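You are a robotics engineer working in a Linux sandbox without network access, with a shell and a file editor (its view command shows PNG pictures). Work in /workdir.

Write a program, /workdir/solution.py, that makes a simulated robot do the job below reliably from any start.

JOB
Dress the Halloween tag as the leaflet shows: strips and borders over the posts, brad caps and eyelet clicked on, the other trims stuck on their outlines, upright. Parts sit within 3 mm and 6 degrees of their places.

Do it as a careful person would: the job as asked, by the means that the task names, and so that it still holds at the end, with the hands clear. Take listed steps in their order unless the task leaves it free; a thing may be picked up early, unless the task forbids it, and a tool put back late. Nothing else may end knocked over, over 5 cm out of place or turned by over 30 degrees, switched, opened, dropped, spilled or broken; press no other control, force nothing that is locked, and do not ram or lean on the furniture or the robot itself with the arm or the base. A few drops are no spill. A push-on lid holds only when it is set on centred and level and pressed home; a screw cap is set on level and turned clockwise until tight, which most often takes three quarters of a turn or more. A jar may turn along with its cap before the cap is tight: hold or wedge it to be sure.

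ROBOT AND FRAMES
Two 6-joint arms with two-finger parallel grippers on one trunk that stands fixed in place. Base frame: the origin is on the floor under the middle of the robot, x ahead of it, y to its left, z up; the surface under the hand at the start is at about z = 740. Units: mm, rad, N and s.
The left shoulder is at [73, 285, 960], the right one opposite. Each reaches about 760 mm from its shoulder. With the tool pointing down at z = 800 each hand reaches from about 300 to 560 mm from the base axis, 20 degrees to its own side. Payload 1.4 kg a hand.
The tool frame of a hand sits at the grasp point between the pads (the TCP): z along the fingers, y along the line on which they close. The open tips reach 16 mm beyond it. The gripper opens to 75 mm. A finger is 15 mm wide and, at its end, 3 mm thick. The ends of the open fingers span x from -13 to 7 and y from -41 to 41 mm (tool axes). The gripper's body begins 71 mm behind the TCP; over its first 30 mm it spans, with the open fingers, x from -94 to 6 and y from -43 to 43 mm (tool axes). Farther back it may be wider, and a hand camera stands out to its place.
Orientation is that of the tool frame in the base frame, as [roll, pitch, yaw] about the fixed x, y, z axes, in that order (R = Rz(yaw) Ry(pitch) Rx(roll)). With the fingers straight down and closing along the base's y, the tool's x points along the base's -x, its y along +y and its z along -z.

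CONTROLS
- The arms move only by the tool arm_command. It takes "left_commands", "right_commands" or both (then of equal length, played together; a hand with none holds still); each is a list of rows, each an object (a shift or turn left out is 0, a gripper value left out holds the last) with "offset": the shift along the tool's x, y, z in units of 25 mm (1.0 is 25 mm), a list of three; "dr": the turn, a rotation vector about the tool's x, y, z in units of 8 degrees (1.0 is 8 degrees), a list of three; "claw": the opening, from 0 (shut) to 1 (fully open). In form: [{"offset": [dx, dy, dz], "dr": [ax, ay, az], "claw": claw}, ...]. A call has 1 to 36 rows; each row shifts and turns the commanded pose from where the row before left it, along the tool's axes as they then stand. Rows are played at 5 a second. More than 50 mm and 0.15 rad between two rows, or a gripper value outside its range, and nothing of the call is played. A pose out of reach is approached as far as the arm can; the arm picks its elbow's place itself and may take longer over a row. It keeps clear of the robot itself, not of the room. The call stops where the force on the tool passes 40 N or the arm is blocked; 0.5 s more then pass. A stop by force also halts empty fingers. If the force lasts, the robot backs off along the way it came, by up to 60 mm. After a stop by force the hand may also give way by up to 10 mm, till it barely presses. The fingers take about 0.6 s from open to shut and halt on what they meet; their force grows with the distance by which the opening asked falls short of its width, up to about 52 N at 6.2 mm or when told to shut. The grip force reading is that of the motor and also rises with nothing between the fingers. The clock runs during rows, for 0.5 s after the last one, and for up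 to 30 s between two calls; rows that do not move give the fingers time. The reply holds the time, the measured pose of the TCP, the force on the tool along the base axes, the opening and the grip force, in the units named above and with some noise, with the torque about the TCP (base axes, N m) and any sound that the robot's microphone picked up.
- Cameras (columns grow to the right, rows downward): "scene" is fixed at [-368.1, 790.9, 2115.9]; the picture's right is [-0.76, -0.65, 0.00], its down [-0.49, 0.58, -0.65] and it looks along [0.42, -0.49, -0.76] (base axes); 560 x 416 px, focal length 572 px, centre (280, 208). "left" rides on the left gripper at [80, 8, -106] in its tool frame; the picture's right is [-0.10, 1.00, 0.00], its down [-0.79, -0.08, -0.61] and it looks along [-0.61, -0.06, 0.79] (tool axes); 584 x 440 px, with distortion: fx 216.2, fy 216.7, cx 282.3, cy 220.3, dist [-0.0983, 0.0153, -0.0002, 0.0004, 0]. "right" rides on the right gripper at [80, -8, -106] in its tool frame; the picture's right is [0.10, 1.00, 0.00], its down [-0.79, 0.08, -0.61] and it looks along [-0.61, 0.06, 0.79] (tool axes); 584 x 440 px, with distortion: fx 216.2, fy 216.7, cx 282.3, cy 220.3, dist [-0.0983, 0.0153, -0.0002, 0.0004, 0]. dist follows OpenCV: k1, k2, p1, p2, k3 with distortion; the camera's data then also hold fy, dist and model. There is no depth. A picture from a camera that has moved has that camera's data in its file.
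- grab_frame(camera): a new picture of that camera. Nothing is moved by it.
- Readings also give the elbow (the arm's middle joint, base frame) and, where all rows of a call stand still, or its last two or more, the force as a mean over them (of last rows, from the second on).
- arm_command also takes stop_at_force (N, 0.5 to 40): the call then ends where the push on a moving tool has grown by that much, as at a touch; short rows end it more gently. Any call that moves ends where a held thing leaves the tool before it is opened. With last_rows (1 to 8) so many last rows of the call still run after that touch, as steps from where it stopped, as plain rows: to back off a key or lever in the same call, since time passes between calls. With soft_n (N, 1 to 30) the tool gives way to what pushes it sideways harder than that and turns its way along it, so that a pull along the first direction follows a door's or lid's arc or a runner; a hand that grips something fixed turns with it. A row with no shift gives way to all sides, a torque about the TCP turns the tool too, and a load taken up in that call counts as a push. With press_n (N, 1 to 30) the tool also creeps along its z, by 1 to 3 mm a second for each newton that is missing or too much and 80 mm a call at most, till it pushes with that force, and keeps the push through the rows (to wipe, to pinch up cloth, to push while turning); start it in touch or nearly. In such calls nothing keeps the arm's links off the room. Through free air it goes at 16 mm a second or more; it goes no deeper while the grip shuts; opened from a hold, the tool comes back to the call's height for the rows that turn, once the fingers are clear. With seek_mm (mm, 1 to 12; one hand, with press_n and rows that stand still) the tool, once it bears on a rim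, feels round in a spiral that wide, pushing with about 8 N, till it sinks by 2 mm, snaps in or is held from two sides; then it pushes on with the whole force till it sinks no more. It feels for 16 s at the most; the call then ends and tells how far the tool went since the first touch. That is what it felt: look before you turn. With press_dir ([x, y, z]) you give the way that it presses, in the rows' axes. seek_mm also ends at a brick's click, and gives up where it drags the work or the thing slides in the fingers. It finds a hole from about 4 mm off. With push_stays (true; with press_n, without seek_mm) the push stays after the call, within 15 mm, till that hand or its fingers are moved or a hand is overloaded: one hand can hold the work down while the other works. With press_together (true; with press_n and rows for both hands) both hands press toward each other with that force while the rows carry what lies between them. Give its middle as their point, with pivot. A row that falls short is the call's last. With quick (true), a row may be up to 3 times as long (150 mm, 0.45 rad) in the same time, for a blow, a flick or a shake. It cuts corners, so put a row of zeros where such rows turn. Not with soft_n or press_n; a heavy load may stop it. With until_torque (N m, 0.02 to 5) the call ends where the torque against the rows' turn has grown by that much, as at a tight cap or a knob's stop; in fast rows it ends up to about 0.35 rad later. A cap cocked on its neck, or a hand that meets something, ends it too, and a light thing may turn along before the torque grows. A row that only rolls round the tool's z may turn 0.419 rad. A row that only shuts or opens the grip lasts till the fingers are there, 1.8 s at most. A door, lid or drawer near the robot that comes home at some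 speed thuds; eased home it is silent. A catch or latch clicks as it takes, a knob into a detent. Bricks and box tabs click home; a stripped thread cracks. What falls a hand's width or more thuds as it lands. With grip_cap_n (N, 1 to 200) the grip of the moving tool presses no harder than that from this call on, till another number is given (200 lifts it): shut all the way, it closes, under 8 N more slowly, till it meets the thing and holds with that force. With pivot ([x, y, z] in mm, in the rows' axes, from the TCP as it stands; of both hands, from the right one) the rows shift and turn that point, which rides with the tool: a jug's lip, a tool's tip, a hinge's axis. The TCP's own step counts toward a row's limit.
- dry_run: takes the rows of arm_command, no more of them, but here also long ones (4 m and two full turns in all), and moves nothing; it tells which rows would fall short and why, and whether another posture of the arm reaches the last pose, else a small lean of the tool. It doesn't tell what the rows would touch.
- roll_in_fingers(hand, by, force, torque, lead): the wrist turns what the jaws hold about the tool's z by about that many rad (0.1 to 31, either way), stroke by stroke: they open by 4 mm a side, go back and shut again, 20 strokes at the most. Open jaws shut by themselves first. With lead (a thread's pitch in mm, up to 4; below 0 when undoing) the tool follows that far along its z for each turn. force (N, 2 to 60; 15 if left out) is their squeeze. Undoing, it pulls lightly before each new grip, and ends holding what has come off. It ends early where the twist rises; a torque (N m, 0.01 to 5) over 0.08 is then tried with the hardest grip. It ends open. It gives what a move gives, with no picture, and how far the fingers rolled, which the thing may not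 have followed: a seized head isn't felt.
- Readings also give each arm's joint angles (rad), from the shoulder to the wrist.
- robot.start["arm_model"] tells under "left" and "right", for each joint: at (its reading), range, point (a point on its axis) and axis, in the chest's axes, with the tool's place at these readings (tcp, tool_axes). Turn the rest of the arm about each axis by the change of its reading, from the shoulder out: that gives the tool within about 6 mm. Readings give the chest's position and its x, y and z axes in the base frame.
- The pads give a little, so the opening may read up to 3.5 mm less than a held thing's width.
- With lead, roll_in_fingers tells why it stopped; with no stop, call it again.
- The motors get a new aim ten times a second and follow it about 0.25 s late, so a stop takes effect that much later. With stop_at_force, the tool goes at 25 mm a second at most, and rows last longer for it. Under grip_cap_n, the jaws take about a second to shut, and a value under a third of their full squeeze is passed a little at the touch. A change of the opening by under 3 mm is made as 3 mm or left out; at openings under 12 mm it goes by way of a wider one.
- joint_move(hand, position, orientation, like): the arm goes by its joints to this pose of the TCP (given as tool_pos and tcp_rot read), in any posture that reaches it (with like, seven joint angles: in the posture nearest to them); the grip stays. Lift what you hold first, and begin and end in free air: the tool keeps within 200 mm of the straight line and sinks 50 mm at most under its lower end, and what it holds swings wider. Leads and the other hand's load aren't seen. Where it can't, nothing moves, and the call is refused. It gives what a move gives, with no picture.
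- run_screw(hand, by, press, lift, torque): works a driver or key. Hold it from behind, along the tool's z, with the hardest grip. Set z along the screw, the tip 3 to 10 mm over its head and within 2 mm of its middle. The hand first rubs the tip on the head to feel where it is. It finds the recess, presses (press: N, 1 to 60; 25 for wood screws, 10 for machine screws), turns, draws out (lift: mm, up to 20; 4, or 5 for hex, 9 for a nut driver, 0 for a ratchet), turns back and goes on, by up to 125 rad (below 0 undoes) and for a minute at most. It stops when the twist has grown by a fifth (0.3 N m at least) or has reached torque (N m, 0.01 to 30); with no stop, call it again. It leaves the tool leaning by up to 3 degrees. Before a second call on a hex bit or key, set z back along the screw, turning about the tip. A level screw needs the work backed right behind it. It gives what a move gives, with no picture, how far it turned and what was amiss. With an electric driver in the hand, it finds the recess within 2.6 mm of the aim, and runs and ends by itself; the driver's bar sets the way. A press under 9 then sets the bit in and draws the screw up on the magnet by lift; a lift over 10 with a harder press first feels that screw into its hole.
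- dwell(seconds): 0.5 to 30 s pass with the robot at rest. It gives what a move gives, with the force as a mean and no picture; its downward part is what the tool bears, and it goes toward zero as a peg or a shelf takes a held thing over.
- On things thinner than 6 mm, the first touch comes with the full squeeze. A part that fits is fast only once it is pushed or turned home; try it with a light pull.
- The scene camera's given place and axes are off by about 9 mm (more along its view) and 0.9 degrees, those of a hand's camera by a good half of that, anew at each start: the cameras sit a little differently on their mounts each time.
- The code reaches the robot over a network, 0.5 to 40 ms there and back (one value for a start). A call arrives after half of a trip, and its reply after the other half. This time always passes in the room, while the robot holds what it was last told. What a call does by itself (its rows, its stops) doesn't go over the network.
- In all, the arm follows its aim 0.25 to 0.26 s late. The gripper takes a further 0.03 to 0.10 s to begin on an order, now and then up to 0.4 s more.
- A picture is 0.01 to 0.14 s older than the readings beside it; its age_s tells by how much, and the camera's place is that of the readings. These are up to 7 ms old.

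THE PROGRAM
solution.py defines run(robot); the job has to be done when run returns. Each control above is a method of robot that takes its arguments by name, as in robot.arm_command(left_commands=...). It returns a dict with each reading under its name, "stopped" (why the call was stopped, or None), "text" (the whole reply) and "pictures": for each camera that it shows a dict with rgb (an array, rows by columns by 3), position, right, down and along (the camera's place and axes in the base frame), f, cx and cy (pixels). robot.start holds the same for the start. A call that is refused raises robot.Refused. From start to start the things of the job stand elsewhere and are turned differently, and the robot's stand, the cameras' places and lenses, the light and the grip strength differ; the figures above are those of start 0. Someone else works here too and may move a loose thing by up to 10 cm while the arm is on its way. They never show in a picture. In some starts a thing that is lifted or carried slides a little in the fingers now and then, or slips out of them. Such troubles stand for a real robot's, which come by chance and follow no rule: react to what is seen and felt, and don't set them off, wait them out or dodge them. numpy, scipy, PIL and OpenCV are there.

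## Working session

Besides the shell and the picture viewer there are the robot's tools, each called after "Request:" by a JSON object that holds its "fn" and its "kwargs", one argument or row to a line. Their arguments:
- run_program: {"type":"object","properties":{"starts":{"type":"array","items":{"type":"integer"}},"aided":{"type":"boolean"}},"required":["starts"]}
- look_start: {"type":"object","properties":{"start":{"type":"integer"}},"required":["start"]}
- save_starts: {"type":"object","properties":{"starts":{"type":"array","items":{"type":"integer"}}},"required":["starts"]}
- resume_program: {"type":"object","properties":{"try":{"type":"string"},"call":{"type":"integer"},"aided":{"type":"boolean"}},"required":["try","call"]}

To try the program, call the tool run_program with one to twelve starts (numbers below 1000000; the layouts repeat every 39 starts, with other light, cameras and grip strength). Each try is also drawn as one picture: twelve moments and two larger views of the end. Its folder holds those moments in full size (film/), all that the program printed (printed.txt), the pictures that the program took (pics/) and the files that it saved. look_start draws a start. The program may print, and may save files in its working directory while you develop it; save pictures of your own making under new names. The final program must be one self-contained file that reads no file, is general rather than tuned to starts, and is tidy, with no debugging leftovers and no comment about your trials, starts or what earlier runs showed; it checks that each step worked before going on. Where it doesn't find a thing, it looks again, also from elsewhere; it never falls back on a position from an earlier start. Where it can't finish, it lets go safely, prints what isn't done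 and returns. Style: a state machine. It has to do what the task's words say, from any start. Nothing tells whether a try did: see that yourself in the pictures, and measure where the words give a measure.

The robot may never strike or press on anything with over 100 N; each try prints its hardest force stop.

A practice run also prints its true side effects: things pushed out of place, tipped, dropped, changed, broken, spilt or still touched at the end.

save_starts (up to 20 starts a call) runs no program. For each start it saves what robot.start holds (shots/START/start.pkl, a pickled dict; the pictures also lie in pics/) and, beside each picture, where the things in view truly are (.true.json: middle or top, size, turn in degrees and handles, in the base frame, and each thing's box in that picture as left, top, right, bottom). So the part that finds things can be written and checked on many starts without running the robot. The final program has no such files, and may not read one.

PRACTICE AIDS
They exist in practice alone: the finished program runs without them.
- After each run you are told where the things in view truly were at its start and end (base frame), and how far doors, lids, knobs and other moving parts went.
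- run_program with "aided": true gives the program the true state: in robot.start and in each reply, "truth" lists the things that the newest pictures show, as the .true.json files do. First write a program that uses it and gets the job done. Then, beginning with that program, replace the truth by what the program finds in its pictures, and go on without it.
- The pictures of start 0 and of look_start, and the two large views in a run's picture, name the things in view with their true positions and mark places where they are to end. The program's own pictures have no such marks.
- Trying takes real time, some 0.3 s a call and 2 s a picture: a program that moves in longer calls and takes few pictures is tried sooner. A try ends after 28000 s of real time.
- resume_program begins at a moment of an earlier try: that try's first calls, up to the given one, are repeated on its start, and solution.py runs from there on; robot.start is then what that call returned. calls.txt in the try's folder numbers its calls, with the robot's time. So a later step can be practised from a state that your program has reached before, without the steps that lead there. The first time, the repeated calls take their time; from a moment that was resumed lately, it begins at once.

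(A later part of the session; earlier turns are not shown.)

```bash
cd /workdir && cp -r src tmp/src_bak6 && cat tools/lib.py tools/rp.py tools/d1.py tools/pl.py tools/v1.py; ls runs | grep "04[3-7]"; ls tools
```

```text
import sys,glob,pickle,time
sys.path.insert(0,'/workdir/tools')
src=''.join(open(f).read() for f in sorted(glob.glob('/workdir/src/*.py')))
open('/workdir/tmp/_lib.py','w').write(src)
exec(compile(src,'/workdir/tmp/_lib.py','exec'))
np.set_printoptions(precision=2,suppress=True,linewidth=200)
def save(f,im): cv2.imwrite(f,np.clip(im,0,255).astype(np.uint8)[...,::-1] if im.ndim==3 else np.clip(im,0,255).astype(np.uint8))
def draw(view,items,s=3,crop=None,reach=1.5):
    im=cv2.resize(np.clip(view.rgb,0,255).astype(np.uint8),None,fx=s,fy=s,interpolation=cv2.INTER_CUBIC); allp=[]
    for shape,pose in items:
        rows=view.probes(shape,pose)
        if not len(rows): continue
        off,_,con,us=view.measure(rows,pose,reach); px=view.project(carry(pose,rows[:,:3])); allp.append(px)
        for p,o,c,u in zip(px,off,con,us):
            col=(0,255,0) if abs(o)<.8 and c>shape.contrast*.7 else (255,0,0) if u else (0,128,255)
            cv2.circle(im,tuple(int(round(v)) for v in ((p+.5)*s-.5)*4),4,col,-1,cv2.LINE_AA,2)
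    if crop is not None:
        if len(crop)==2:
            c=np.concatenate(allp).mean(0) if allp else (292,150); x0=int(np.clip(c[0]-crop[0]/2,0,584-crop[0])); y0=int(np.clip(c[1]-crop[1]/2,0,440-crop[1])); crop=(x0,y0,x0+crop[0],y0+crop[1])
        im=im[crop[1]*s:crop[3]*s,crop[0]*s:crop[2]*s].copy()
    return im
def sheet(f,ims,cols):
    h=max(i.shape[0] for i in ims); w=max(i.shape[1] for i in ims); rows=-(-len(ims)//cols); M=np.zeros((rows*h,cols*w,3),np.uint8)
    for k,i in enumerate(ims): M[k//cols*h:k//cols*h+i.shape[0],k%cols*w:k%cols*w+i.shape[1]]=np.clip(i,0,255)
    save(f,M)
def label(im,t):
    im=np.ascontiguousarray(im); cv2.putText(im,str(t),(3,13),0,.45,(0,0,0),3); cv2.putText(im,str(t),(3,13),0,.45,(0,255,255),1); return im
def given(d):
    U,_,V=np.linalg.svd(np.array([d['right'],d['down'],d['along']]).T); return frame(d['position'],U@V)
def mkview(d):
    v=View(dict(rgb=d['rgb'],f=d['focal'][0],fy=d['focal'][1],cx=d['centre'][0]+.5,cy=d['centre'][1]+.5,dist=d['dist'])); v.pose=d['pose'].copy(); return v
gam=lambda im,g=.6:255*(np.clip(im,0,255)/255.)**g
big=lambda im,s:cv2.resize(np.asarray(im,np.float32),None,fx=s,fy=s,interpolation=cv2.INTER_CUBIC)
def planeview(v,origin,a,b,ra,rb,s,step=10,g=.6,marks=True):
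    """columns along a (range ra), rows along b (range rb, increasing upward)"""
    A=np.arange(ra[0],ra[1],1/s); B=np.arange(rb[1],rb[0],-1/s)
    P=np.asarray(origin,float)+A[None,:,None]*np.asarray(a,float)+B[:,None,None]*np.asarray(b,float)
    m=np.ascontiguousarray(gam(v.sample(v.project(P)),g).astype(np.uint8))
    if marks: gridon(m,ra,rb,s,step)
    return m
def gridon(m,ra,rb,s,step=10):
    for x in range(-(-ra[0]//step)*step,ra[1],step):
        c=int(round((x-ra[0])*s)); cv2.putText(m,str(x),(c-8,10),0,.35,(0,255,255),1)
        for y in range(-(-rb[0]//step)*step,rb[1],step):
            r=int(round((rb[1]-y)*s)); cv2.drawMarker(m,(c,r),(0,255,255),0,3); cv2.putText(m,str(y),(1,r+4),0,.35,(0,255,255),1)
    return m
from lib import *
KINDS={k.name:k for k in (STRIP,BONES,PUMPKINS,CAT,BAT,POISON,VENOM,*ROSETTES,CAP,EYELET)}
class Run:
    def __init__(s,name):
        s.dir=sorted(glob.glob(f'/workdir/runs/{name}*'))[0]; s.V=pickle.load(open(s.dir+'/views.pkl','rb'))
        P=[p for p in sorted(glob.glob(s.dir+'/pics/*.png'),key=lambda p:int(p.split('/')[-1].split('_')[0])) if '/000_' not in p]
        for v,p in zip(s.V,P): v['png']=p; assert v['side'] in p,(p,v['n'])
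        s.N={v['n']:v for v in s.V}
    def view(s,n):
        d=s.N[n]; v=mkview(dict(d,rgb=cv2.imread(d['png'])[...,::-1])); v.anchored=d['anchored']
        v.tool=v.pose@inv(d['mount']); v.hand=hand_blockers(v.tool,d['gap']); v.d=d
        v.bench=Bench(); v.bench.items=[Item(KINDS[k],p.copy(),placed=pl) for k,p,pl in d['items']]
        return v
    def shown(s,n,scale=3,crop=None):
        v=s.view(n); f=v.d['fits']
        it=[(KINDS[k].shape,p) for k,p,sc,c in f[-1:]]
        return label(draw(v,it,scale,crop),'%d %s'%(n,v.d['state']))
def ytr(T):
    y=T[:3,1]; roll=math.asin(y[2]); yaw=math.atan2(-y[0],y[1]); M=(spin(2,yaw)@spin(0,roll)).T@T[:3,:3]; return '%d/%d/%d'%(round(yaw/DEG),round(math.atan2(M[0,2],-M[2,2])/DEG),round(roll/DEG))
from rp import *
def why(run,n,near,hue=GOLD_HUE):
    R=Run(run); v=R.view(n); B=v.bench; eye=v.pose[:3,3]; ground=B.ground()
    known = {h: [c for item in B.items if item.kind.hue == h and (item.placed or not item.kind.round) for c in item.corners()] + [LEAFLET, FLOOR] + POST_BODIES * (h == GOLD_HUE) for h in HUES}
    v.heed([]); P=[(h,p) for h,p in v.patches(known) if h==hue]
    print(run,n,'anch',v.anchored,'board hue',v.board_hue,'patches',[sighted(eye,p,near[2]).round(0) for h,p in P])
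    for h,point in P:
        if norm(sighted(eye,point,near[2])-near)>25: continue
        old=[i for i in B.items if i.kind.round and i.kind.hue==hue and i.off_sight(eye,point)<12]; v.heed(B.blockers(but=old[0] if old else None))
        pale = PALE_FIXTURES + [corners for item in B.items if not item.kind.round for corners in item.corners()]
        for level in levels_along(ground, eye, point, 7):
            portrait = Portrait(v, sighted(eye, point, level + 7), hue, pale); print(' level',level,'seen',portrait.share_seen,'old',len(old))
            for kind, lean, count, propped, handicap in RESTS:
                if kind.hue == hue:
                    turns = [tipped(lean, 2 * math.pi * k / count) for k in range(count)]
                    share, middle, turn = max(((*portrait.match(kind, turn), turn) for turn in turns), key=first)
                    middle = sighted(eye, middle, level + ((kind.middle - kind.corners) @ turn[2]).max()); guess=frame(middle - turn @ kind.middle, turn)
                    fit = v.fit(kind.shape, guess, resting_doubt(guess, 2.0, propped), v.reach(guess, 2.0))
                    print('   %s %d merit %.2f fit %.2f/%d total %.2f'%(kind.name,lean,share-handicap,fit.score,fit.count,share-handicap+.5*fit.score),middle)
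    return v
if __name__=='__main__':
    why('046_start485',43,np.array([54,-401,-7])); why('046_start485',46,np.array([54,-401,-7]))
    why('046_start485',138,np.array([90,0,9])); why('046_start485',141,np.array([90,0,9]))
from rp import *
class Rb:
    def __init__(s,n): s.start=pickle.load(open(f'/workdir/shots/{n}/start.pkl','rb'))
def state(run,n):
    R=Run(run); rb=Rb(0); arms=[Arm(rb,'left'),Arm(rb,'right')]
    for a in arms:
        d=[v for v in R.V if v['side']==a.side and v['n']<=n][-1]; a.errors,a.from_base,a.given_mount,a.q=d['errors'].copy(),d['from_base'],d['given_mount'],d['q']; a.parked=d['n']!=n
    i=[k for k,v in enumerate(R.V) if v['n']==n][0]; d=R.V[min(i+1,len(R.V)-1)]
    B=Bench(); B.items=[Item(KINDS[k],p.copy(),placed=pl) for k,p,pl in d['items']]
    return arms,B
def show(P,plan):
    if not plan: return None
    put=P.put(plan.arm,plan.hold,plan.place)
    return '%s c%.1f pick %s %s gap %.0f q3 %.2f -> %s %s lean %.0f put %s q3 %.2f'%(plan.arm.side,plan.cost,plan.pick.tool[:3,3],ytr(plan.pick.tool),plan.pick.gap,plan.arm.joints_for(plan.pick.tool)[2],plan.place.fix.name,plan.place.pose[:3,3],lean_of(plan.place.pose)/DEG,ytr(put.tool),plan.arm.joints_for(put.tool)[2])
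def tryplan(run,n,k,near=None):
    arms,B=state(run,n); place=leaflet()[k]; its=B.loose(place.kind); it=min(its,key=lambda i:norm(i.middle[:2]-(near or (0,0))))
    print(run,n,it.kind.name,it.pose[:3,3],'lean %.0f head %.0f'%(lean_of(it.pose)/DEG,math.atan2(it.pose[1,2],it.pose[0,2])/DEG),[a.base()[:3,3] for a in arms])
    for m in (0.06,0.01):
        P=Planner(arms,B,it,m); print('  ',m,show(P,P.plan(place)))
    return arms,B,it,place,P
from rp import *
R=Run(sys.argv[1]); ns=eval(sys.argv[2]); N=sorted(R.N)
ims=[]
for n in ns:
    n=min(N,key=lambda m:abs(m-n)); v=R.view(n); f=v.d['fits']
    ims.append(label(draw(v,[(KINDS[k].shape,p) for k,p,sc,c in f[-1:]],int(sys.argv[4]) if len(sys.argv)>4 else 1,eval(sys.argv[5]) if len(sys.argv)>5 else None),'%d %s %s'%(n,v.d['state'],v.d['side'])))
sheet('/workdir/tmp/a.png',ims,int(sys.argv[3]) if len(sys.argv)>3 else 3)
043_start0
044_start0
045_start0
046_start473
046_start483
046_start485
046_start486
047_start509
047_start510
047_start514
047_start516
047_start518
047_start520
047_start522
047_start524
047_start525
047_start526
047_start527
047_start530
__pycache__
ba.py
ba2.py
ba3.py
ba4.py
ba5.py
c1.py
c2.py
col.py
crop.py
d1.py
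d2.py
d3.py
data.py
e1.py
e2.py
ed.py
f1.py
f2.py
fing.py
fr.py
fr2.py
fr3.py
g1.py
g2.py
g3.py
g4.py
g5.py
g6.py
g7.py
g8.py
h1.py
kfit.py
kin.py
lay.py
lib.py
m1.py
m10.py
m11.py
m12.py
m13.py
m14.py
m2.py
m3.py
m4.py
m5.py
m6.py
m7.py
m8.py
m9.py
mont.py
mos.py
p1.py
p10.py
p11.py
p2.py
p3.py
p4.py
p9.py
pl.py
plt.py
q1.py
q2.py
r1.py
rp.py
s1.py
s2.py
sc.py
show.py
t1.py
t2.py
t3.py
t4.py
t5.py
t6.py
t7.py
t8.py
tab.py
tl.py
v1.py
v2.py
v3.py
v4.py
v5.py
v6.py
vis.py
z1.py
```

```bash
cd /workdir && for s in 509 514 524 516 526; do echo "=== $s"; grep -v "steer\|SLOW" runs/047_start$s/trace.txt | grep "APPROACH\|!!\|confirm\|CHOOSE [a-z]" | grep -v "strip\|border" | cut -c1-170 | head -60; done
```

```text
=== 509
[37 t48 r83 c4] CHOOSE eye(-204,75,91) bra(-198,-17,179) bra(-100,-143,0) ora(-37,-183,0) eye(-40,-366,91) pur(32,-286,0) gre(-25,-251,0)
[40 t52 r92 c5] CHOOSE eye(-204,75,91) bra(-198,-17,179) bra(-100,-143,0) ora(-37,-183,0) eye(-42,-369,91) pur(24,-285,0) gre(-25,-251,0)
[46 t57 r102 c5] CHOOSE eye(-204,75,91) bra(-198,-17,179) bra(-100,-143,0) ora(-37,-183,0) eye(-42,-369,91) pur(27,-284,0) gre(-25,-251,0) bra(152,-375,0)
[58 t70 r128 c5] CHOOSE eye(-204,75,91) bra(-198,-17,179) bra(-100,-143,0) ora(-38,-183,0) eye(-42,-369,91) pur(27,-284,0) gre(-26,-251,0) bra(152,-375,0)
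[61 t74 r134 c6] CHOOSE eye(-204,75,91) bra(-198,-17,179) bra(-100,-143,0) ora(-38,-183,0) eye(-42,-369,91) pur(25,-284,0) gre(-26,-251,0) bra(153,-373,0)
[75 t92 r163 c7] CHOOSE bra(-207,70,0) bra(-100,-143,0) ora(-38,-183,0) eye(-42,-369,91) pur(25,-284,0) gre(-26,-251,0) bra(153,-373,0)
[210 t260 r482 c13] APPROACH brad cap left at [-101.6 -142.3   14. ] -45/22/0 gap 30 cost 3.6 to CLICK [76. 50.  6.]
     confirm True brad cap [-100.8 -143.4   -5. ] lean 0 yaw -78 
[237 t295 r548 c13] CHOOSE bra(-207,70,0) ora(-38,-183,0) eye(-42,-369,91) pur(25,-284,0) gre(-26,-251,0) bra(153,-373,0)
[237 t295 r548 c13] APPROACH brad cap left at [-208.9   71.9    5.8] -60/28/0 gap 30 cost 4.2 to CLICK [ 76. -50.   6.]
     confirm True brad cap [-207.8   69.8  -13. ] lean 0 yaw 30 
[266 t335 r625 c14] CHOOSE ora(-38,-183,0) eye(-42,-369,91) pur(25,-284,0) gre(-26,-251,0) bra(153,-373,0)
[266 t335 r625 c14] APPROACH brad cap right at [ 151.1 -373.1    5.8] 0/28/0 gap 30 cost 4.5 to CLICK [-100.   50.    6.]
     confirm True brad cap [ 153.5 -371.5  -13. ] lean 0 yaw -53 
[296 t379 r690 c15] CHOOSE ora(-38,-183,0) eye(-42,-369,91) pur(25,-284,0) gre(-26,-251,0)
!! No brad cap is in sight; looking again.
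[302 t386 r702 c15] CHOOSE ora(-38,-183,0) eye(-42,-369,91) pur(25,-284,0) gre(-26,-251,0) bra(-198,-17,179)
[302 t386 r703 c17] APPROACH brad cap left at [-202.   -22.9    6.8] -120/-33/0 gap 30 cost 18.8 to NONE [-153.9  -67.8    2.8]
     confirm True brad cap [-199.6  -19.1  -13. ] lean 0 yaw 47 
[307 t399 r718 c17] APPROACH brad cap left at [-200.   -19.     4.3] -15/0/0 gap 30 cost 2.6 to CLICK [-100.  -50.    6.]
     confirm True brad cap [-199.3  -18.    -1. ] lean 180 yaw -40 
[310 t407 r727 c18] APPROACH brad cap left at [-203.4  -10.9    3.9] -60/48/0 gap 30 cost 18.5 to NONE [-153.9  -72.2    2.8]
     confirm True brad cap [-198.6  -17.3   -1. ] lean 180 yaw -66 
[336 t447 r790 c19] CHOOSE ora(-38,-183,0) eye(-42,-369,91) pur(25,-284,0) gre(-26,-251,0) bra(-153,-72,94)
!! DEV skip brad cap
[336 t447 r790 c19] APPROACH cat picture left at [-40.  230.   19.3] 90/0/0 gap 68 cost 5.4 to GLUE [33.  0.  0.]
     confirm True cat picture [-39.  230.1   3.1] lean 0 yaw 0 
[383 t509 r1101 c21] APPROACH bat left at [-125.1  230.    21.4] 0/22/0 gap 49 cost 4.0 to GLUE [ 48.8 -10.4   5. ]
     confirm True bat [-123.4  230.7    3.1] lean 0 yaw -0 
[423 t556 r1183 c22] APPROACH poison label right at [  95.  -195.3   20.6] 90/44/0 gap 44 cost 8.9 to GLUE [-20.   20.5   0. ]
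     confirm True poison label [  95.3 -191.6    2.7] lean 1 yaw -0 
[476 t626 r1528 c23] CHOOSE ora(-38,-183,0) eye(-42,-369,91) pur(27,-284,3) gre(-26,-251,0) eye(-181,-34,92)
[476 t626 r1528 c23] APPROACH venom label right at [  95.  -268.3   21.4] 90/28/0 gap 39 cost 8.1 to GLUE [-20.  -20.5   0. ]
     confirm True venom label [  95.2 -271.6    2.8] lean 0 yaw 0 
!! Setback in grip: stopped in row 5 (right hand): the held thing left the tool; the commanded pose is now the measured one
[511 t671 r1563 c24] APPROACH venom label right at [  97.  -274.    21.4] 2/22/0 gap 51 cost 8.0 to NONE [ -30. -130.   -5.]
     confirm True venom label [  98.4 -274.3    3. ] lean 1 yaw 2 
[532 t698 r1593 c25] CHOOSE ora(-38,-183,0) eye(-42,-369,91) pur(27,-284,3) gre(-26,-251,0)
[532 t698 r1593 c25] APPROACH venom label left at [ -32.5 -127.5   13.5] -45/16/0 gap 39 cost 4.3 to GLUE [-20.  -20.5   0. ]
     confirm True venom label [ -29.7 -129.6   -4.7] lean 0 yaw 44 
[567 t744 r1861 c26] APPROACH orange rosette right at [ -39.3 -184.4   15.1] 30/22/0 gap 37 cost 3.4 to GLUE [-59.  28.   0.]
     confirm True orange rosette [ -38.2 -183.3   -5. ] lean 0 yaw -105 
[603 t792 r1928 c27] CHOOSE eye(-42,-369,91) pur(27,-284,3) gre(-26,-251,0) bra(-154,-74,90)
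[603 t792 r1928 c27] APPROACH purple rosette right at [  28.3 -285.1   23.3] 15/16/0 gap 37 cost 3.0 to GLUE [-59.   0.   0.]
     confirm True purple rosette [  25.  -284.2    3.1] lean 0 yaw 4 
[640 t834 r2275 c28] CHOOSE eye(-41,-367,92) gre(-26,-251,0) bra(-154,-74,90)
[640 t834 r2275 c28] APPROACH green rosette right at [ -26.2 -251.4   14.7] 15/16/0 gap 37 cost 2.2 to GLUE [-59. -28.   0.]
     confirm True green rosette [ -26.2 -251.4   -5. ] lean 0 yaw -106 
[672 t873 r2328 c29] CHOOSE eye(-41,-367,92) bra(-154,-74,90)
[672 t873 r2329 c30] APPROACH eyelet right at [ -39.8 -367.2    4.3] -4/0/0 gap 32 cost 12.7 to NONE [ -18.  -193.5    4.3]
     confirm True eyelet [ -41.6 -367.4   -3.8] lean 92 yaw -2 
[696 t908 r2375 c31] CHOOSE eye(-18,-194,91) bra(-154,-74,90)
[696 t908 r2375 c31] APPROACH eyelet right at [ -25.9 -181.8   14.7] 122/-33/0 gap 32 cost 10.4 to CLICK [104.   0.   0.]
     confirm True eyelet [ -18.1 -193.2    4.3] lean 92 yaw 123 
!! Setback in grip: the eyelet is not between the fingers
[712 t928 r2399 c31] CHOOSE bra(-154,-74,90)
[715 t934 r2406 c31] CHOOSE bra(-154,-74,90) eye(-20,-195,92)
[715 t934 r2406 c32] APPROACH eyelet right at [ -28.3 -183.8   14.7] 123/-33/0 gap 32 cost 13.0 to CLICK [104.   0.   0.]
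     confirm True eyelet [ -20.2 -194.3    4.3] lean 92 yaw 123 
!! Setback in click: stopped in row 11 (right hand): the arm was blocked (hand on something outside); the commanded pose is now the measured one
=== 514
[37 t46 r83 c4] CHOOSE eye(-161,-63,92) ora(28,-143,0) bra(-44,-163,0) pur(-38,-269,0) gre(31,-244,20)
[40 t51 r91 c5] CHOOSE eye(-161,-63,92) ora(28,-143,0) bra(-44,-163,0) pur(-38,-269,0) gre(31,-244,20) bra(68,-356,179) bra(137,-355,0) bra(131,-280,0)
[73 t89 r160 c6] CHOOSE eye(-161,-63,92) ora(28,-143,0) bra(-44,-162,0) pur(-38,-269,0) gre(31,-244,20) bra(68,-356,179) bra(137,-355,0) bra(131,-280,0)
[174 t215 r414 c11] APPROACH brad cap right at [ -47.8 -163.7   13.7] 15/34/0 gap 30 cost 5.3 to CLICK [76. 50.  6.]
     confirm False brad cap [ -44.9 -163.    -5. ] lean 0 yaw 166 
!! The brad cap is not where it was.
[179 t226 r428 c12] CHOOSE eye(-161,-63,92) ora(28,-143,0) pur(-38,-269,0) gre(31,-244,20) bra(68,-356,179) bra(137,-355,0) bra(131,-280,0)
[182 t232 r434 c12] CHOOSE eye(-161,-63,92) ora(28,-143,0) pur(-38,-269,0) gre(31,-244,20) bra(68,-356,179) bra(137,-355,0) bra(131,-280,0) bra(-44,-163,0)
[182 t232 r434 c12] APPROACH brad cap right at [ -46.  -166.2   13.7] 60/34/0 gap 30 cost 5.3 to CLICK [76. 50.  6.]
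     confirm True brad cap [ -44.6 -163.4   -5.1] lean 0 yaw 160 
[213 t273 r508 c13] CHOOSE eye(-161,-63,92) ora(28,-143,0) pur(-37,-269,0) gre(31,-244,19) bra(68,-356,179) bra(137,-355,0) bra(131,-280,0)
[213 t273 r508 c13] APPROACH brad cap right at [ 129.4 -280.9   13.9] 0/28/0 gap 30 cost 4.0 to CLICK [ 76. -50.   6.]
     confirm True brad cap [ 131.1 -280.    -5. ] lean 0 yaw 98 
[247 t315 r578 c14] CHOOSE eye(-161,-63,92) ora(28,-143,0) pur(-37,-269,0) gre(33,-246,21) bra(69,-354,179) bra(137,-354,0)
[247 t315 r579 c15] APPROACH brad cap right at [  61.4 -356.8    3.9] 15/48/0 gap 30 cost 19.0 to NONE [ -97.8 -103.9    2.8]
     confirm True brad cap [  68.7 -354.6   -1. ] lean 180 yaw 17 
[272 t352 r629 c16] CHOOSE eye(-161,-63,92) ora(28,-143,0) pur(-37,-269,0) gre(33,-246,21) bra(-98,-107,90) bra(137,-354,0)
[272 t352 r630 c17] APPROACH brad cap left at [-105.   -94.6   11.6] -61/48/0 gap 30 cost 10.6 to NONE [-100. -100.   -5.]
     confirm True brad cap [ -98.7 -107.1   -5. ] lean 0 yaw 122 
[277 t365 r641 c18] APPROACH brad cap right at [ -99.1 -107.3   12.3] 30/0/0 gap 30 cost 3.0 to CLICK [-100.   50.    6.]
     confirm True brad cap [ -98.2 -107.     2.8] lean 90 yaw 120 
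[282 t376 r655 c19] APPROACH brad cap left at [-105.5  -94.6   11.6] -60/48/0 gap 30 cost 10.0 to NONE [-100. -100.   -5.]
     confirm True brad cap [ -98.3 -107.3   -5. ] lean 0 yaw 31 
[287 t389 r670 c20] APPROACH brad cap right at [ -98.8 -107.6   12.3] 30/0/0 gap 30 cost 3.0 to CLICK [-100.   50.    6.]
     confirm True brad cap [ -98.1 -106.9    2.8] lean 90 yaw 121 
[292 t400 r684 c21] APPROACH brad cap left at [-105.4  -94.6   11.6] -59/48/0 gap 30 cost 10.0 to NONE [-100. -100.   -5.]
     confirm True brad cap [ -98.7 -106.6   -5. ] lean 0 yaw 112 
[297 t413 r700 c21] APPROACH brad cap right at [ -99.1 -106.9   12.3] 30/0/0 gap 30 cost 3.0 to CLICK [-100.   50.    6.]
     confirm True brad cap [ -98.1 -107.     2.8] lean 90 yaw 122 
[302 t424 r712 c23] APPROACH brad cap left at [-105.7  -94.8   11.6] -58/48/0 gap 30 cost 10.0 to NONE [-100. -100.   -5.]
     confirm True brad cap [ -98.3 -106.8   -5. ] lean 0 yaw 83 
[307 t437 r728 c23] APPROACH brad cap right at [ -98.7 -107.    12.3] 30/0/0 gap 30 cost 3.0 to CLICK [-100.   50.    6.]
     confirm True brad cap [ -98.3 -106.9    2.8] lean 90 yaw 121 
[312 t448 r743 c25] APPROACH brad cap left at [-105.6  -94.5   11.6] -59/48/0 gap 30 cost 10.0 to NONE [-100. -100.   -5.]
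     confirm True brad cap [ -98.6 -106.8   -5. ] lean 0 yaw 122 
[317 t461 r757 c25] APPROACH brad cap right at [ -99.  -107.    12.3] 30/0/0 gap 30 cost 3.0 to CLICK [-100.   50.    6.]
     confirm True brad cap [ -98.3 -106.9    2.8] lean 90 yaw 120 
[322 t472 r772 c27] APPROACH brad cap left at [-105.4  -94.5   11.6] -60/48/0 gap 30 cost 10.0 to NONE [-100. -100.   -5.]
     confirm True brad cap [ -98.5 -106.7   -5. ] lean 0 yaw 53 
[327 t485 r785 c27] APPROACH brad cap right at [ -98.9 -107.    12.3] 30/0/0 gap 30 cost 3.0 to CLICK [-100.   50.    6.]
     confirm True brad cap [ -98.1 -107.     2.8] lean 90 yaw 120 
[332 t496 r800 c29] APPROACH brad cap left at [-105.4  -94.7   11.6] -60/48/0 gap 30 cost 10.0 to NONE [-100. -100.   -5.]
     confirm True brad cap [ -98.8 -106.7   -5. ] lean 0 yaw 105 
[337 t509 r813 c29] APPROACH brad cap right at [ -99.2 -106.9   12.3] 30/0/0 gap 30 cost 3.0 to CLICK [-100.   50.    6.]
     confirm True brad cap [ -98.3 -106.8    2.8] lean 90 yaw 120 
[342 t520 r826 c30] APPROACH brad cap left at [-105.4  -94.4   11.6] -60/48/0 gap 30 cost 10.0 to NONE [-100. -100.   -5.]
     confirm True brad cap [ -98.4 -107.    -5. ] lean 0 yaw 129 
[347 t533 r841 c31] APPROACH brad cap right at [ -98.9 -107.3   12.3] 30/0/0 gap 30 cost 3.0 to CLICK [-100.   50.    6.]
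     confirm True brad cap [ -98.2 -106.7    2.8] lean 90 yaw 121 
[352 t544 r856 c32] APPROACH brad cap left at [-105.5  -94.4   11.6] -59/48/0 gap 30 cost 10.0 to NONE [-100. -100.   -5.]
     confirm True brad cap [ -98.4 -106.9   -5. ] lean 0 yaw 91 
[357 t557 r869 c33] APPROACH brad cap right at [ -98.8 -107.2   12.3] 30/0/0 gap 30 cost 3.0 to CLICK [-100.   50.    6.]
     confirm True brad cap [ -98.4 -106.7    2.8] lean 90 yaw 119 
[362 t568 r880 c34] APPROACH brad cap left at [-105.3  -94.2   11.6] -61/48/0 gap 30 cost 10.1 to NONE [-100. -100.   -5.]
     confirm True brad cap [ -98.4 -107.1   -5. ] lean 0 yaw 57 
[367 t581 r892 c35] APPROACH brad cap right at [ -98.9 -107.3   12.3] 30/0/0 gap 30 cost 3.0 to CLICK [-100.   50.    6.]
     confirm True brad cap [ -98.2 -106.8    2.8] lean 90 yaw 122 
[372 t592 r906 c36] APPROACH brad cap left at [-105.7  -94.6   11.6] -58/48/0 gap 30 cost 10.0 to NONE [-100. -100.   -5.]
     confirm True brad cap [ -98.3 -106.8   -5. ] lean 0 yaw 132 
[377 t605 r918 c36] APPROACH brad cap right at [ -98.8 -107.    12.3] 30/0/0 gap 30 cost 3.0 to CLICK [-100.   50.    6.]
=== 524
[37 t45 r80 c4] CHOOSE ora(0,-193,0) eye(-80,-186,92) bra(-212,-171,0) bra(-130,-267,0) bra(-108,-391,0) pur(-32,-269,0) gre(20,-289,0)
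[40 t51 r87 c4] CHOOSE ora(0,-193,0) eye(-80,-186,92) bra(-212,-171,0) bra(-130,-268,0) bra(-108,-394,0) pur(-32,-269,0) gre(21,-292,0) bra(54,-405,0)
[70 t86 r163 c5] CHOOSE ora(0,-193,0) eye(-81,-186,91) bra(-212,-171,0) bra(-130,-268,0) bra(-108,-394,0) pur(-33,-270,0) gre(21,-292,0) bra(54,-405,0)
[160 t197 r364 c9] APPROACH brad cap left at [-130.7 -268.8   13.7] -75/16/0 gap 30 cost 3.1 to CLICK [76. 50.  6.]
     confirm True brad cap [-130.5 -268.6   -5. ] lean 0 yaw 29 
[204 t248 r463 c10] CHOOSE ora(0,-193,0) eye(-81,-184,91) bra(-212,-171,0) bra(-108,-394,0) pur(-33,-270,0) gre(21,-292,0) bra(54,-405,0)
[204 t248 r465 c12] APPROACH brad cap right at [  54.9 -405.     5.7] 0/16/0 gap 30 cost 3.4 to CLICK [ 76. -50.   6.]
     confirm True brad cap [  57.9 -400.6  -13. ] lean 0 yaw 83 
!! The brad cap has not clicked; taking it anew where it stands.
[232 t292 r551 c12] CHOOSE ora(0,-193,0) eye(-81,-184,91) bra(-212,-171,0) bra(-108,-394,0) pur(-33,-270,0) gre(22,-287,0) bra(76,-50,0)
[232 t292 r551 c13] APPROACH brad cap left at [ 75.6 -49.8  25.7] -30/8/0 gap 30 cost 3.0 to CLICK [ 76. -50.   6.]
     confirm False brad cap [ 76.  -50.    7.5] lean 0 yaw 0 
!! The brad cap is not where it was.
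[237 t302 r564 c13] CHOOSE ora(0,-193,0) eye(-81,-184,91) bra(-212,-171,0) bra(-108,-394,0) pur(-33,-270,0) gre(22,-287,0) bra(64,-80,179)
[237 t302 r566 c15] APPROACH brad cap right at [ 64.6 -88.4  11.9] 90/48/0 gap 30 cost 20.0 to NONE [ -26.1 -132.2    2.8]
     confirm True brad cap [ 65.2 -81.3   7. ] lean 180 yaw -143 
[266 t350 r630 c16] CHOOSE ora(0,-193,0) eye(-81,-184,91) bra(-212,-171,0) bra(-108,-394,0) pur(-33,-270,0) gre(22,-287,0) bra(-26,-132,98)
[266 t350 r631 c16] APPROACH brad cap right at [ -37.8 -125.5   12.3] -30/48/0 gap 30 cost 13.5 to NONE [ -20. -100.   -5.]
     confirm True brad cap [ -26.1 -132.5   -5. ] lean 0 yaw -159 
[269 t356 r637 c17] APPROACH brad cap left at [ -26.3 -132.    12.3] -60/0/0 gap 30 cost 3.1 to CLICK [ 76. -50.   6.]
     confirm True brad cap [ -25.8 -133.4    2.8] lean 90 yaw 148 
[274 t367 r653 c18] APPROACH brad cap left at [ -36.3 -126.8   11.9] -32/48/0 gap 30 cost 10.7 to NONE [ -50. -150.   -5.]
     confirm True brad cap [ -26.5 -133.9   -5. ] lean 0 yaw 129 
[277 t374 r660 c19] APPROACH brad cap left at [ -26.7 -133.4   12.3] -60/0/0 gap 30 cost 2.8 to CLICK [ 76. -50.   6.]
     confirm True brad cap [ -25.9 -133.5    2.8] lean 90 yaw 147 
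[280 t379 r667 c20] APPROACH brad cap left at [ -36.2 -126.7   11.9] -33/48/0 gap 30 cost 10.7 to NONE [ -50. -150.   -5.]
     confirm True brad cap [ -26.4 -133.9   -5. ] lean 0 yaw 113 
[283 t385 r674 c21] APPROACH brad cap left at [ -26.7 -133.6   13.2] -45/8/0 gap 30 cost 2.8 to CLICK [ 76. -50.   6.]
     confirm True brad cap [ -27.2 -133.5   -5. ] lean 0 yaw 59 
!! The brad cap has not clicked; taking it anew where it stands.
[312 t424 r778 c22] CHOOSE ora(0,-193,0) eye(-81,-184,91) bra(-212,-171,0) bra(-108,-394,0) pur(-33,-270,0) gre(22,-287,0) bra(76,-50,0)
!! DEV skip brad cap
[312 t424 r778 c22] APPROACH brad cap left at [ 76.2 -49.6  24.8] -120/0/0 gap 30 cost 2.8 to CLICK [-100.   50.    6.]
     confirm True brad cap [ 72.8 -46.6  14.8] lean 90 yaw 106 
[315 t429 r784 c22] APPROACH brad cap left at [ 68.9 -32.9  23.6] -74/48/0 gap 30 cost 11.0 to NONE [ 20. 100.  -5.]
     confirm True brad cap [ 71.6 -45.2   7. ] lean 0 yaw 92 
[318 t433 r791 c23] APPROACH brad cap left at [ 71.2 -45.2  25.2] 0/8/0 gap 30 cost 3.1 to CLICK [-100.   50.    6.]
     confirm True brad cap [ 71.5 -47.   14.7] lean 90 yaw 106 
[321 t438 r798 c24] APPROACH brad cap left at [ 67.6 -33.3  23.6] -74/48/0 gap 30 cost 11.0 to NONE [ 20. 100.  -5.]
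     confirm True brad cap [ 74.4 -58.9   2.8] lean 90 yaw 100 
[324 t443 r806 c25] CHOOSE ora(0,-193,0) eye(-81,-184,91) bra(-212,-171,0) bra(-108,-394,0) pur(-33,-270,0) gre(22,-287,0) bra(74,-58,89)
[324 t443 r808 c27] APPROACH brad cap right at [-109.3 -393.7    4.3] -30/0/0 gap 30 cost 3.2 to CLICK [-100.   50.    6.]
     confirm True brad cap [-107.3 -391.4  -13. ] lean 0 yaw -99 
[352 t489 r876 c28] CHOOSE ora(0,-193,0) eye(-81,-184,91) bra(-212,-171,0) pur(-33,-270,0) gre(22,-287,0) bra(74,-58,89)
!! No brad cap is in reach; looking again.
     confirm True brad cap [-212.6 -170.8  -13. ] lean 0 yaw -120 
     confirm False brad cap [ 74.4 -58.9   2.8] lean 90 yaw 100 
[361 t509 r903 c30] CHOOSE ora(0,-193,0) eye(-81,-184,91) bra(-212,-170,0) pur(-33,-270,0) gre(22,-287,0) bra(72,-46,89)
[361 t509 r905 c32] APPROACH brad cap left at [ 67.5 -33.4  23.6] -71/48/0 gap 30 cost 11.0 to NONE [ 20. 100.  -5.]
     confirm True brad cap [ 75.6 -60.7  -4.9] lean 0 yaw -105 
[364 t517 r917 c34] CHOOSE ora(0,-193,0) eye(-81,-184,91) bra(-212,-170,0) pur(-33,-270,0) gre(22,-287,0) bra(75,-60,0)
!! No brad cap is in reach; looking again.
     confirm True brad cap [-212.5 -170.   -13. ] lean 0 yaw -51 
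     confirm False brad cap [ 75.6 -60.7  -4.9] lean 0 yaw -105 
[371 t532 r939 c37] CHOOSE ora(0,-193,0) eye(-81,-184,91) bra(-212,-169,0) pur(-33,-270,0) gre(22,-287,0) bra(72,-46,90)
!! DEV skip brad cap
[371 t532 r939 c37] APPROACH cat picture left at [-40.  230.   19.3] -90/0/0 gap 68 cost 4.5 to GLUE [33.  0.  0.]
     confirm True cat picture [-39.6 231.4   3. ] lean 0 yaw 0 
[402 t570 r1006 c38] APPROACH bat left at [-124.   230.    19.9] -90/0/0 gap 26 cost 2.5 to GLUE [ 48.8 -10.    5.1]
     confirm True bat [-123.7  230.6    3. ] lean 0 yaw -1 
=== 516
[38 t48 r87 c4] CHOOSE eye(-207,114,92) eye(-163,8,91) bra(-111,-140,0) ora(-26,-130,0) bra(-201,-194,0) bra(-174,-376,0) pur(-37,-258,0) gre(25,-293,0)
[41 t52 r95 c4] CHOOSE eye(-207,114,92) eye(-163,8,91) bra(-111,-140,0) ora(-26,-130,0) bra(-201,-194,0) bra(-175,-378,0) pur(-37,-258,0) gre(25,-293,0)
[44 t54 r98 c5] CHOOSE eye(-207,114,92) eye(-163,8,91) bra(-111,-140,0) ora(-26,-130,0) bra(-201,-194,0) bra(-175,-378,0) pur(-37,-258,0) gre(20,-290,0)
[56 t68 r120 c5] CHOOSE eye(-207,114,92) eye(-163,8,91) bra(-111,-140,0) ora(-26,-130,0) bra(-203,-194,0) bra(-175,-378,0) pur(-37,-258,0) gre(20,-290,0)
[62 t76 r132 c5] CHOOSE eye(-207,114,92) eye(-163,8,91) bra(-111,-140,0) ora(-26,-130,0) bra(-203,-194,0) bra(-175,-378,0) pur(-37,-258,0) gre(20,-289,0)
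[68 t82 r142 c6] CHOOSE eye(-207,114,92) eye(-163,8,91) bra(-111,-140,0) ora(-26,-130,1) bra(-203,-194,0) bra(-175,-378,0) pur(-37,-258,0) gre(20,-289,0)
[74 t92 r154 c6] CHOOSE eye(-207,114,92) eye(-164,7,91) bra(-111,-140,0) ora(-26,-130,1) bra(-203,-194,0) bra(-175,-378,0) pur(-37,-258,0) gre(20,-289,0)
[236 t347 r616 c56] CHOOSE eye(-207,114,92) eye(-164,7,91) bra(-111,-140,0) ora(-26,-130,0) bra(-203,-194,0) bra(-175,-378,0) pur(-37,-258,0) gre(20,-289,0)
[312 t505 r857 c103] APPROACH brad cap left at [-114.9 -137.3   13.5] -45/39/0 gap 30 cost 5.9 to CLICK [76. 50.  6.]
     confirm True brad cap [-112.2 -140.4   -5. ] lean 0 yaw -55 
[342 t543 r926 c104] CHOOSE eye(-207,114,92) eye(-164,7,91) ora(-26,-130,0) bra(-203,-194,0) bra(-175,-378,0) pur(-37,-258,0) gre(20,-289,0)
[342 t543 r926 c104] APPROACH brad cap right at [-205.6 -195.7    5.7] 30/34/0 gap 30 cost 5.2 to CLICK [ 76. -50.   6.]
     confirm True brad cap [-203.1 -194.4  -13. ] lean 0 yaw 66 
[380 t595 r1020 c105] CHOOSE eye(-207,114,92) eye(-164,7,91) ora(-26,-130,0) bra(-175,-378,0) pur(-37,-258,0) gre(20,-289,0)
[380 t595 r1020 c105] APPROACH brad cap right at [-176.3 -378.6    4.3] -15/0/0 gap 30 cost 2.8 to CLICK [-100.   50.    6.]
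     confirm True brad cap [-174.5 -377.2  -13. ] lean 0 yaw 89 
[407 t633 r1087 c106] CHOOSE eye(-207,114,92) eye(-164,7,91) ora(-26,-130,0) pur(-37,-258,0) gre(20,-289,0)
!! No brad cap is in sight; looking again.
[466 t714 r1191 c109] CHOOSE eye(-207,114,92) eye(-164,7,91) ora(-26,-130,0) pur(-37,-258,0) gre(20,-292,0)
!! No brad cap is in sight; looking again.
!! DEV skip brad cap
!! No cat picture is in reach; looking again.
     confirm True cat picture [-38.9 230.    3. ] lean 0 yaw -0 
!! No cat picture is in reach; looking again.
     confirm True cat picture [-39.4 230.5   3. ] lean 0 yaw -0 
!! DEV skip cat picture
[474 t730 r1208 c110] APPROACH bat left at [-129.3  230.    20.6] 0/44/0 gap 49 cost 7.8 to GLUE [ 48.7 -10.    5. ]
     confirm True bat [-123.2  230.1    3.1] lean 0 yaw 0 
!! Setback in grip: the fingers have not closed on the bat
[507 t772 r1275 c111] APPROACH bat right at [ 33.2 -10.4  22.1] -2/34/0 gap 49 cost 9.6 to GLUE [ 48.7 -10.    5. ]
     confirm True bat [123.8 -17.6   0.6] lean 16 yaw -0 
!! No bat is in reach; looking again.
     confirm False bat [123.8 -17.6   0.6] lean 16 yaw -0 
[518 t790 r1300 c114] APPROACH bat right at [ 43.2 -25.4  20.9] 8/24/-4 gap 49 cost 17.3 to GLUE [ 48.7 -10.    5. ]
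     confirm False bat [ 42.2 -26.9   2.7] lean 24 yaw 6 
!! The bat is not where it was.
!! DEV skip bat
[521 t794 r1306 c114] APPROACH poison label right at [  92.7 -190.    21.4] 0/28/0 gap 50 cost 10.0 to NONE [  20. -100.   -5.]
     confirm True poison label [  95.3 -190.9    3. ] lean 0 yaw 0 
[545 t824 r1345 c115] APPROACH poison label right at [  20.  -102.3   13.7] 90/28/0 gap 44 cost 5.5 to GLUE [-20.   20.5   0. ]
     confirm True poison label [  19.3 -100.8   -4.8] lean 0 yaw 0 
[590 t877 r1695 c116] APPROACH venom label right at [  92.7 -270.    21.4] 0/28/0 gap 51 cost 8.9 to NONE [ -20. -180.   -5.]
     confirm True venom label [  94.8 -271.3    3.1] lean 0 yaw 0 
[612 t908 r1727 c116] CHOOSE eye(-207,114,92) eye(-164,7,91) ora(-26,-130,0) pur(-37,-259,0) gre(20,-292,0)
[612 t908 r1727 c116] APPROACH venom label right at [ -20.  -177.1   13.7] 90/22/0 gap 39 cost 4.8 to GLUE [-20.  -20.5   0. ]
     confirm True venom label [ -22.1 -182.4   -4.8] lean 0 yaw -1 
[648 t952 r2115 c117] APPROACH orange rosette right at [ -26.  -130.7   14.8] 15/16/0 gap 37 cost 2.6 to GLUE [-59.  28.   0.]
     confirm True orange rosette [ -26.9 -130.6   -4.9] lean 0 yaw -142 
[681 t992 r2164 c118] CHOOSE eye(-207,114,92) eye(-164,7,91) pur(-37,-259,0) gre(20,-292,0)
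[681 t992 r2164 c118] APPROACH purple rosette right at [ -37.7 -259.8   13.5] 0/0/0 gap 37 cost 2.6 to GLUE [-59.   0.   0.]
     confirm True purple rosette [ -37.5 -259.4   -5. ] lean 0 yaw 45 
[716 t1034 r2538 c119] CHOOSE eye(-207,114,92) eye(-164,7,91) gre(20,-292,0)
[716 t1034 r2538 c119] APPROACH green rosette right at [  20.7 -292.6   22.4] 0/8/0 gap 37 cost 2.3 to GLUE [-59. -28.   0.]
     confirm True green rosette [  19.8 -290.9    3.1] lean 0 yaw 138 
[754 t1080 r2601 c120] CHOOSE eye(-207,114,92) eye(-164,7,91)
[754 t1080 r2602 c121] APPROACH eyelet right at [-164.2    0.9   11.3] 90/0/0 gap 32 cost 11.4 to NONE [-146.5   68.     4.3]
     confirm True eyelet [-165.9    7.7    4.3] lean 92 yaw -88 
[775 t1110 r2642 c122] CHOOSE bra(-208,110,0) eye(-148,66,91)
[775 t1110 r2642 c122] APPROACH eyelet right at [-161.    73.8   13.2] 149/-33/0 gap 32 cost 9.2 to CLICK [104.   0.   0.]
     confirm True eyelet [-149.2   66.8    4.3] lean 92 yaw 150 
=== 526
[37 t46 r82 c4] CHOOSE bra(-173,66,0) bra(-136,-100,0) ora(-6,-148,0) pur(4,-236,27) bra(-172,-175,0) bra(-71,-313,0)
[40 t51 r92 c4] CHOOSE bra(-173,66,0) bra(-136,-100,0) ora(-6,-148,0) pur(4,-236,27) bra(-172,-175,0) bra(-73,-315,0) gre(19,-292,0)
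[46 t56 r102 c5] CHOOSE bra(-173,66,0) bra(-136,-100,0) ora(-6,-148,0) pur(4,-236,27) bra(-172,-175,0) bra(-73,-315,0) gre(21,-291,0) eye(156,-286,91)
[154 t190 r382 c9] APPROACH brad cap left at [-173.7   66.5   12.3] -30/0/0 gap 30 cost 2.9 to CLICK [76. 50.  6.]
     confirm False brad cap [-173.3   66.3   -5. ] lean 0 yaw -51 
!! The brad cap is not where it was.
[157 t196 r389 c9] CHOOSE bra(-136,-100,0) ora(-6,-148,0) pur(4,-236,27) bra(-172,-175,0) bra(-73,-315,0) gre(21,-291,0) eye(156,-286,91)
[160 t202 r399 c9] CHOOSE bra(-136,-100,0) ora(-6,-148,0) pur(4,-236,27) bra(-172,-175,0) bra(-73,-315,0) gre(21,-291,0) eye(156,-286,91) bra(-172,65,0)
[160 t202 r399 c9] APPROACH brad cap left at [-172.9   65.6   13.3] 15/0/0 gap 30 cost 3.3 to CLICK [76. 50.  6.]
     confirm False brad cap [-172.9   65.6   -5. ] lean 0 yaw 88 
!! The brad cap is not where it was.
[163 t210 r410 c9] CHOOSE bra(-136,-100,0) ora(-6,-148,0) pur(4,-236,27) bra(-172,-175,0) bra(-73,-315,0) gre(21,-291,0) eye(156,-286,91)
[166 t218 r420 c10] CHOOSE bra(-136,-100,0) ora(-6,-148,0) pur(4,-236,27) bra(-172,-175,0) bra(-73,-315,0) gre(21,-291,0) eye(156,-286,91) bra(-173,65,0)
[166 t218 r420 c10] APPROACH brad cap left at [-173.9   64.9   13.2] 45/-8/0 gap 30 cost 3.9 to CLICK [76. 50.  6.]
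     confirm True brad cap [-172.8   65.5   -5. ] lean 0 yaw -119 
[197 t263 r511 c11] CHOOSE bra(-136,-100,0) ora(-6,-148,0) pur(4,-236,27) bra(-172,-175,0) bra(-73,-315,0) gre(21,-291,0) eye(156,-286,91)
[197 t263 r511 c11] APPROACH brad cap right at [-136.5 -101.3   12.3] 45/0/0 gap 30 cost 3.0 to CLICK [ 76. -50.   6.]
     confirm True brad cap [-136.4 -101.5   -5. ] lean 0 yaw 169 
[224 t305 r583 c12] CHOOSE ora(-6,-148,0) pur(4,-236,27) bra(-173,-176,0) bra(-73,-315,0) gre(21,-291,0) eye(156,-286,91)
[224 t305 r583 c12] APPROACH brad cap right at [-174.  -176.4   12.3] 45/0/0 gap 30 cost 2.5 to CLICK [-100.   50.    6.]
     confirm True brad cap [-173.8 -175.1   -5. ] lean 0 yaw 120 
[262 t351 r669 c13] CHOOSE ora(-6,-148,0) pur(4,-236,27) bra(-73,-315,0) gre(21,-291,0) eye(156,-286,91)
[262 t351 r669 c13] APPROACH brad cap right at [ -74.1 -315.5   12.3] 0/0/0 gap 30 cost 2.4 to CLICK [-100.  -50.    6.]
     confirm True brad cap [ -72.3 -313.1   -5. ] lean 0 yaw 109 
[285 t382 r721 c14] CHOOSE ora(-6,-148,0) pur(4,-236,27) gre(21,-291,0) eye(156,-286,91)
[285 t382 r721 c14] APPROACH cat picture left at [-40.  230.   19.3] -90/0/0 gap 68 cost 5.4 to GLUE [33.  0.  0.]
     confirm True cat picture [-40.2 230.1   2.9] lean 0 yaw 0 
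[316 t427 r791 c15] APPROACH bat left at [-124.   230.    20.6] -90/8/0 gap 26 cost 3.0 to GLUE [49.  -9.6  5.1]
     confirm True bat [-123.8  230.3    3. ] lean 0 yaw -1 
[351 t472 r1038 c16] APPROACH poison label right at [  95.  -190.    19.9] 90/0/0 gap 44 cost 3.3 to GLUE [-20.   20.5   0. ]
     confirm True poison label [  95.5 -190.6    3. ] lean 0 yaw 0 
[386 t520 r1111 c17] CHOOSE ora(-6,-148,0) pur(4,-236,27) gre(21,-291,0) eye(152,-283,92)
[386 t520 r1111 c17] APPROACH venom label right at [  95.  -266.    19.9] 90/0/0 gap 39 cost 2.8 to GLUE [-20.  -20.5   0. ]
     confirm True venom label [  95.5 -271.6    3. ] lean 0 yaw -0 
[420 t560 r1182 c18] APPROACH orange rosette right at [  -7.4 -148.3   13.4] 15/0/0 gap 37 cost 2.0 to GLUE [-59.  28.   0.]
     confirm True orange rosette [  -6.8 -148.3   -5. ] lean 0 yaw 136 
[464 t611 r1263 c18] CHOOSE pur(4,-236,31) gre(21,-291,0) eye(152,-283,92)
[464 t611 r1263 c18] APPROACH purple rosette right at [  -5.5 -236.    15.8] -4/22/0 gap 37 cost 2.5 to GLUE [-59.   0.   0.]
     confirm True purple rosette [   5.7 -236.1   -0.2] lean 36 yaw -179 
[495 t651 r1333 c19] CHOOSE gre(21,-291,0) eye(152,-283,92)
[495 t651 r1334 c19] APPROACH green rosette right at [  21.1 -291.3   13.4] 0/0/0 gap 37 cost 1.8 to GLUE [-59. -28.   0.]
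     confirm True green rosette [  19.6 -290.1    3. ] lean 0 yaw 60 
[529 t692 r1396 c20] CHOOSE eye(152,-283,92)
!! No eyelet is in reach; looking again.
     confirm True eyelet [ 153.1 -276.7   -3.7] lean 92 yaw 165 
[532 t697 r1404 c21] CHOOSE eye(153,-276,91)
!! No eyelet is in reach; looking again.
     confirm True eyelet [ 149.8 -282.2    4.3] lean 92 yaw 162 
[535 t705 r1413 c22] CHOOSE eye(149,-282,91)
!! DEV skip eyelet
!! The tag is dressed.
```

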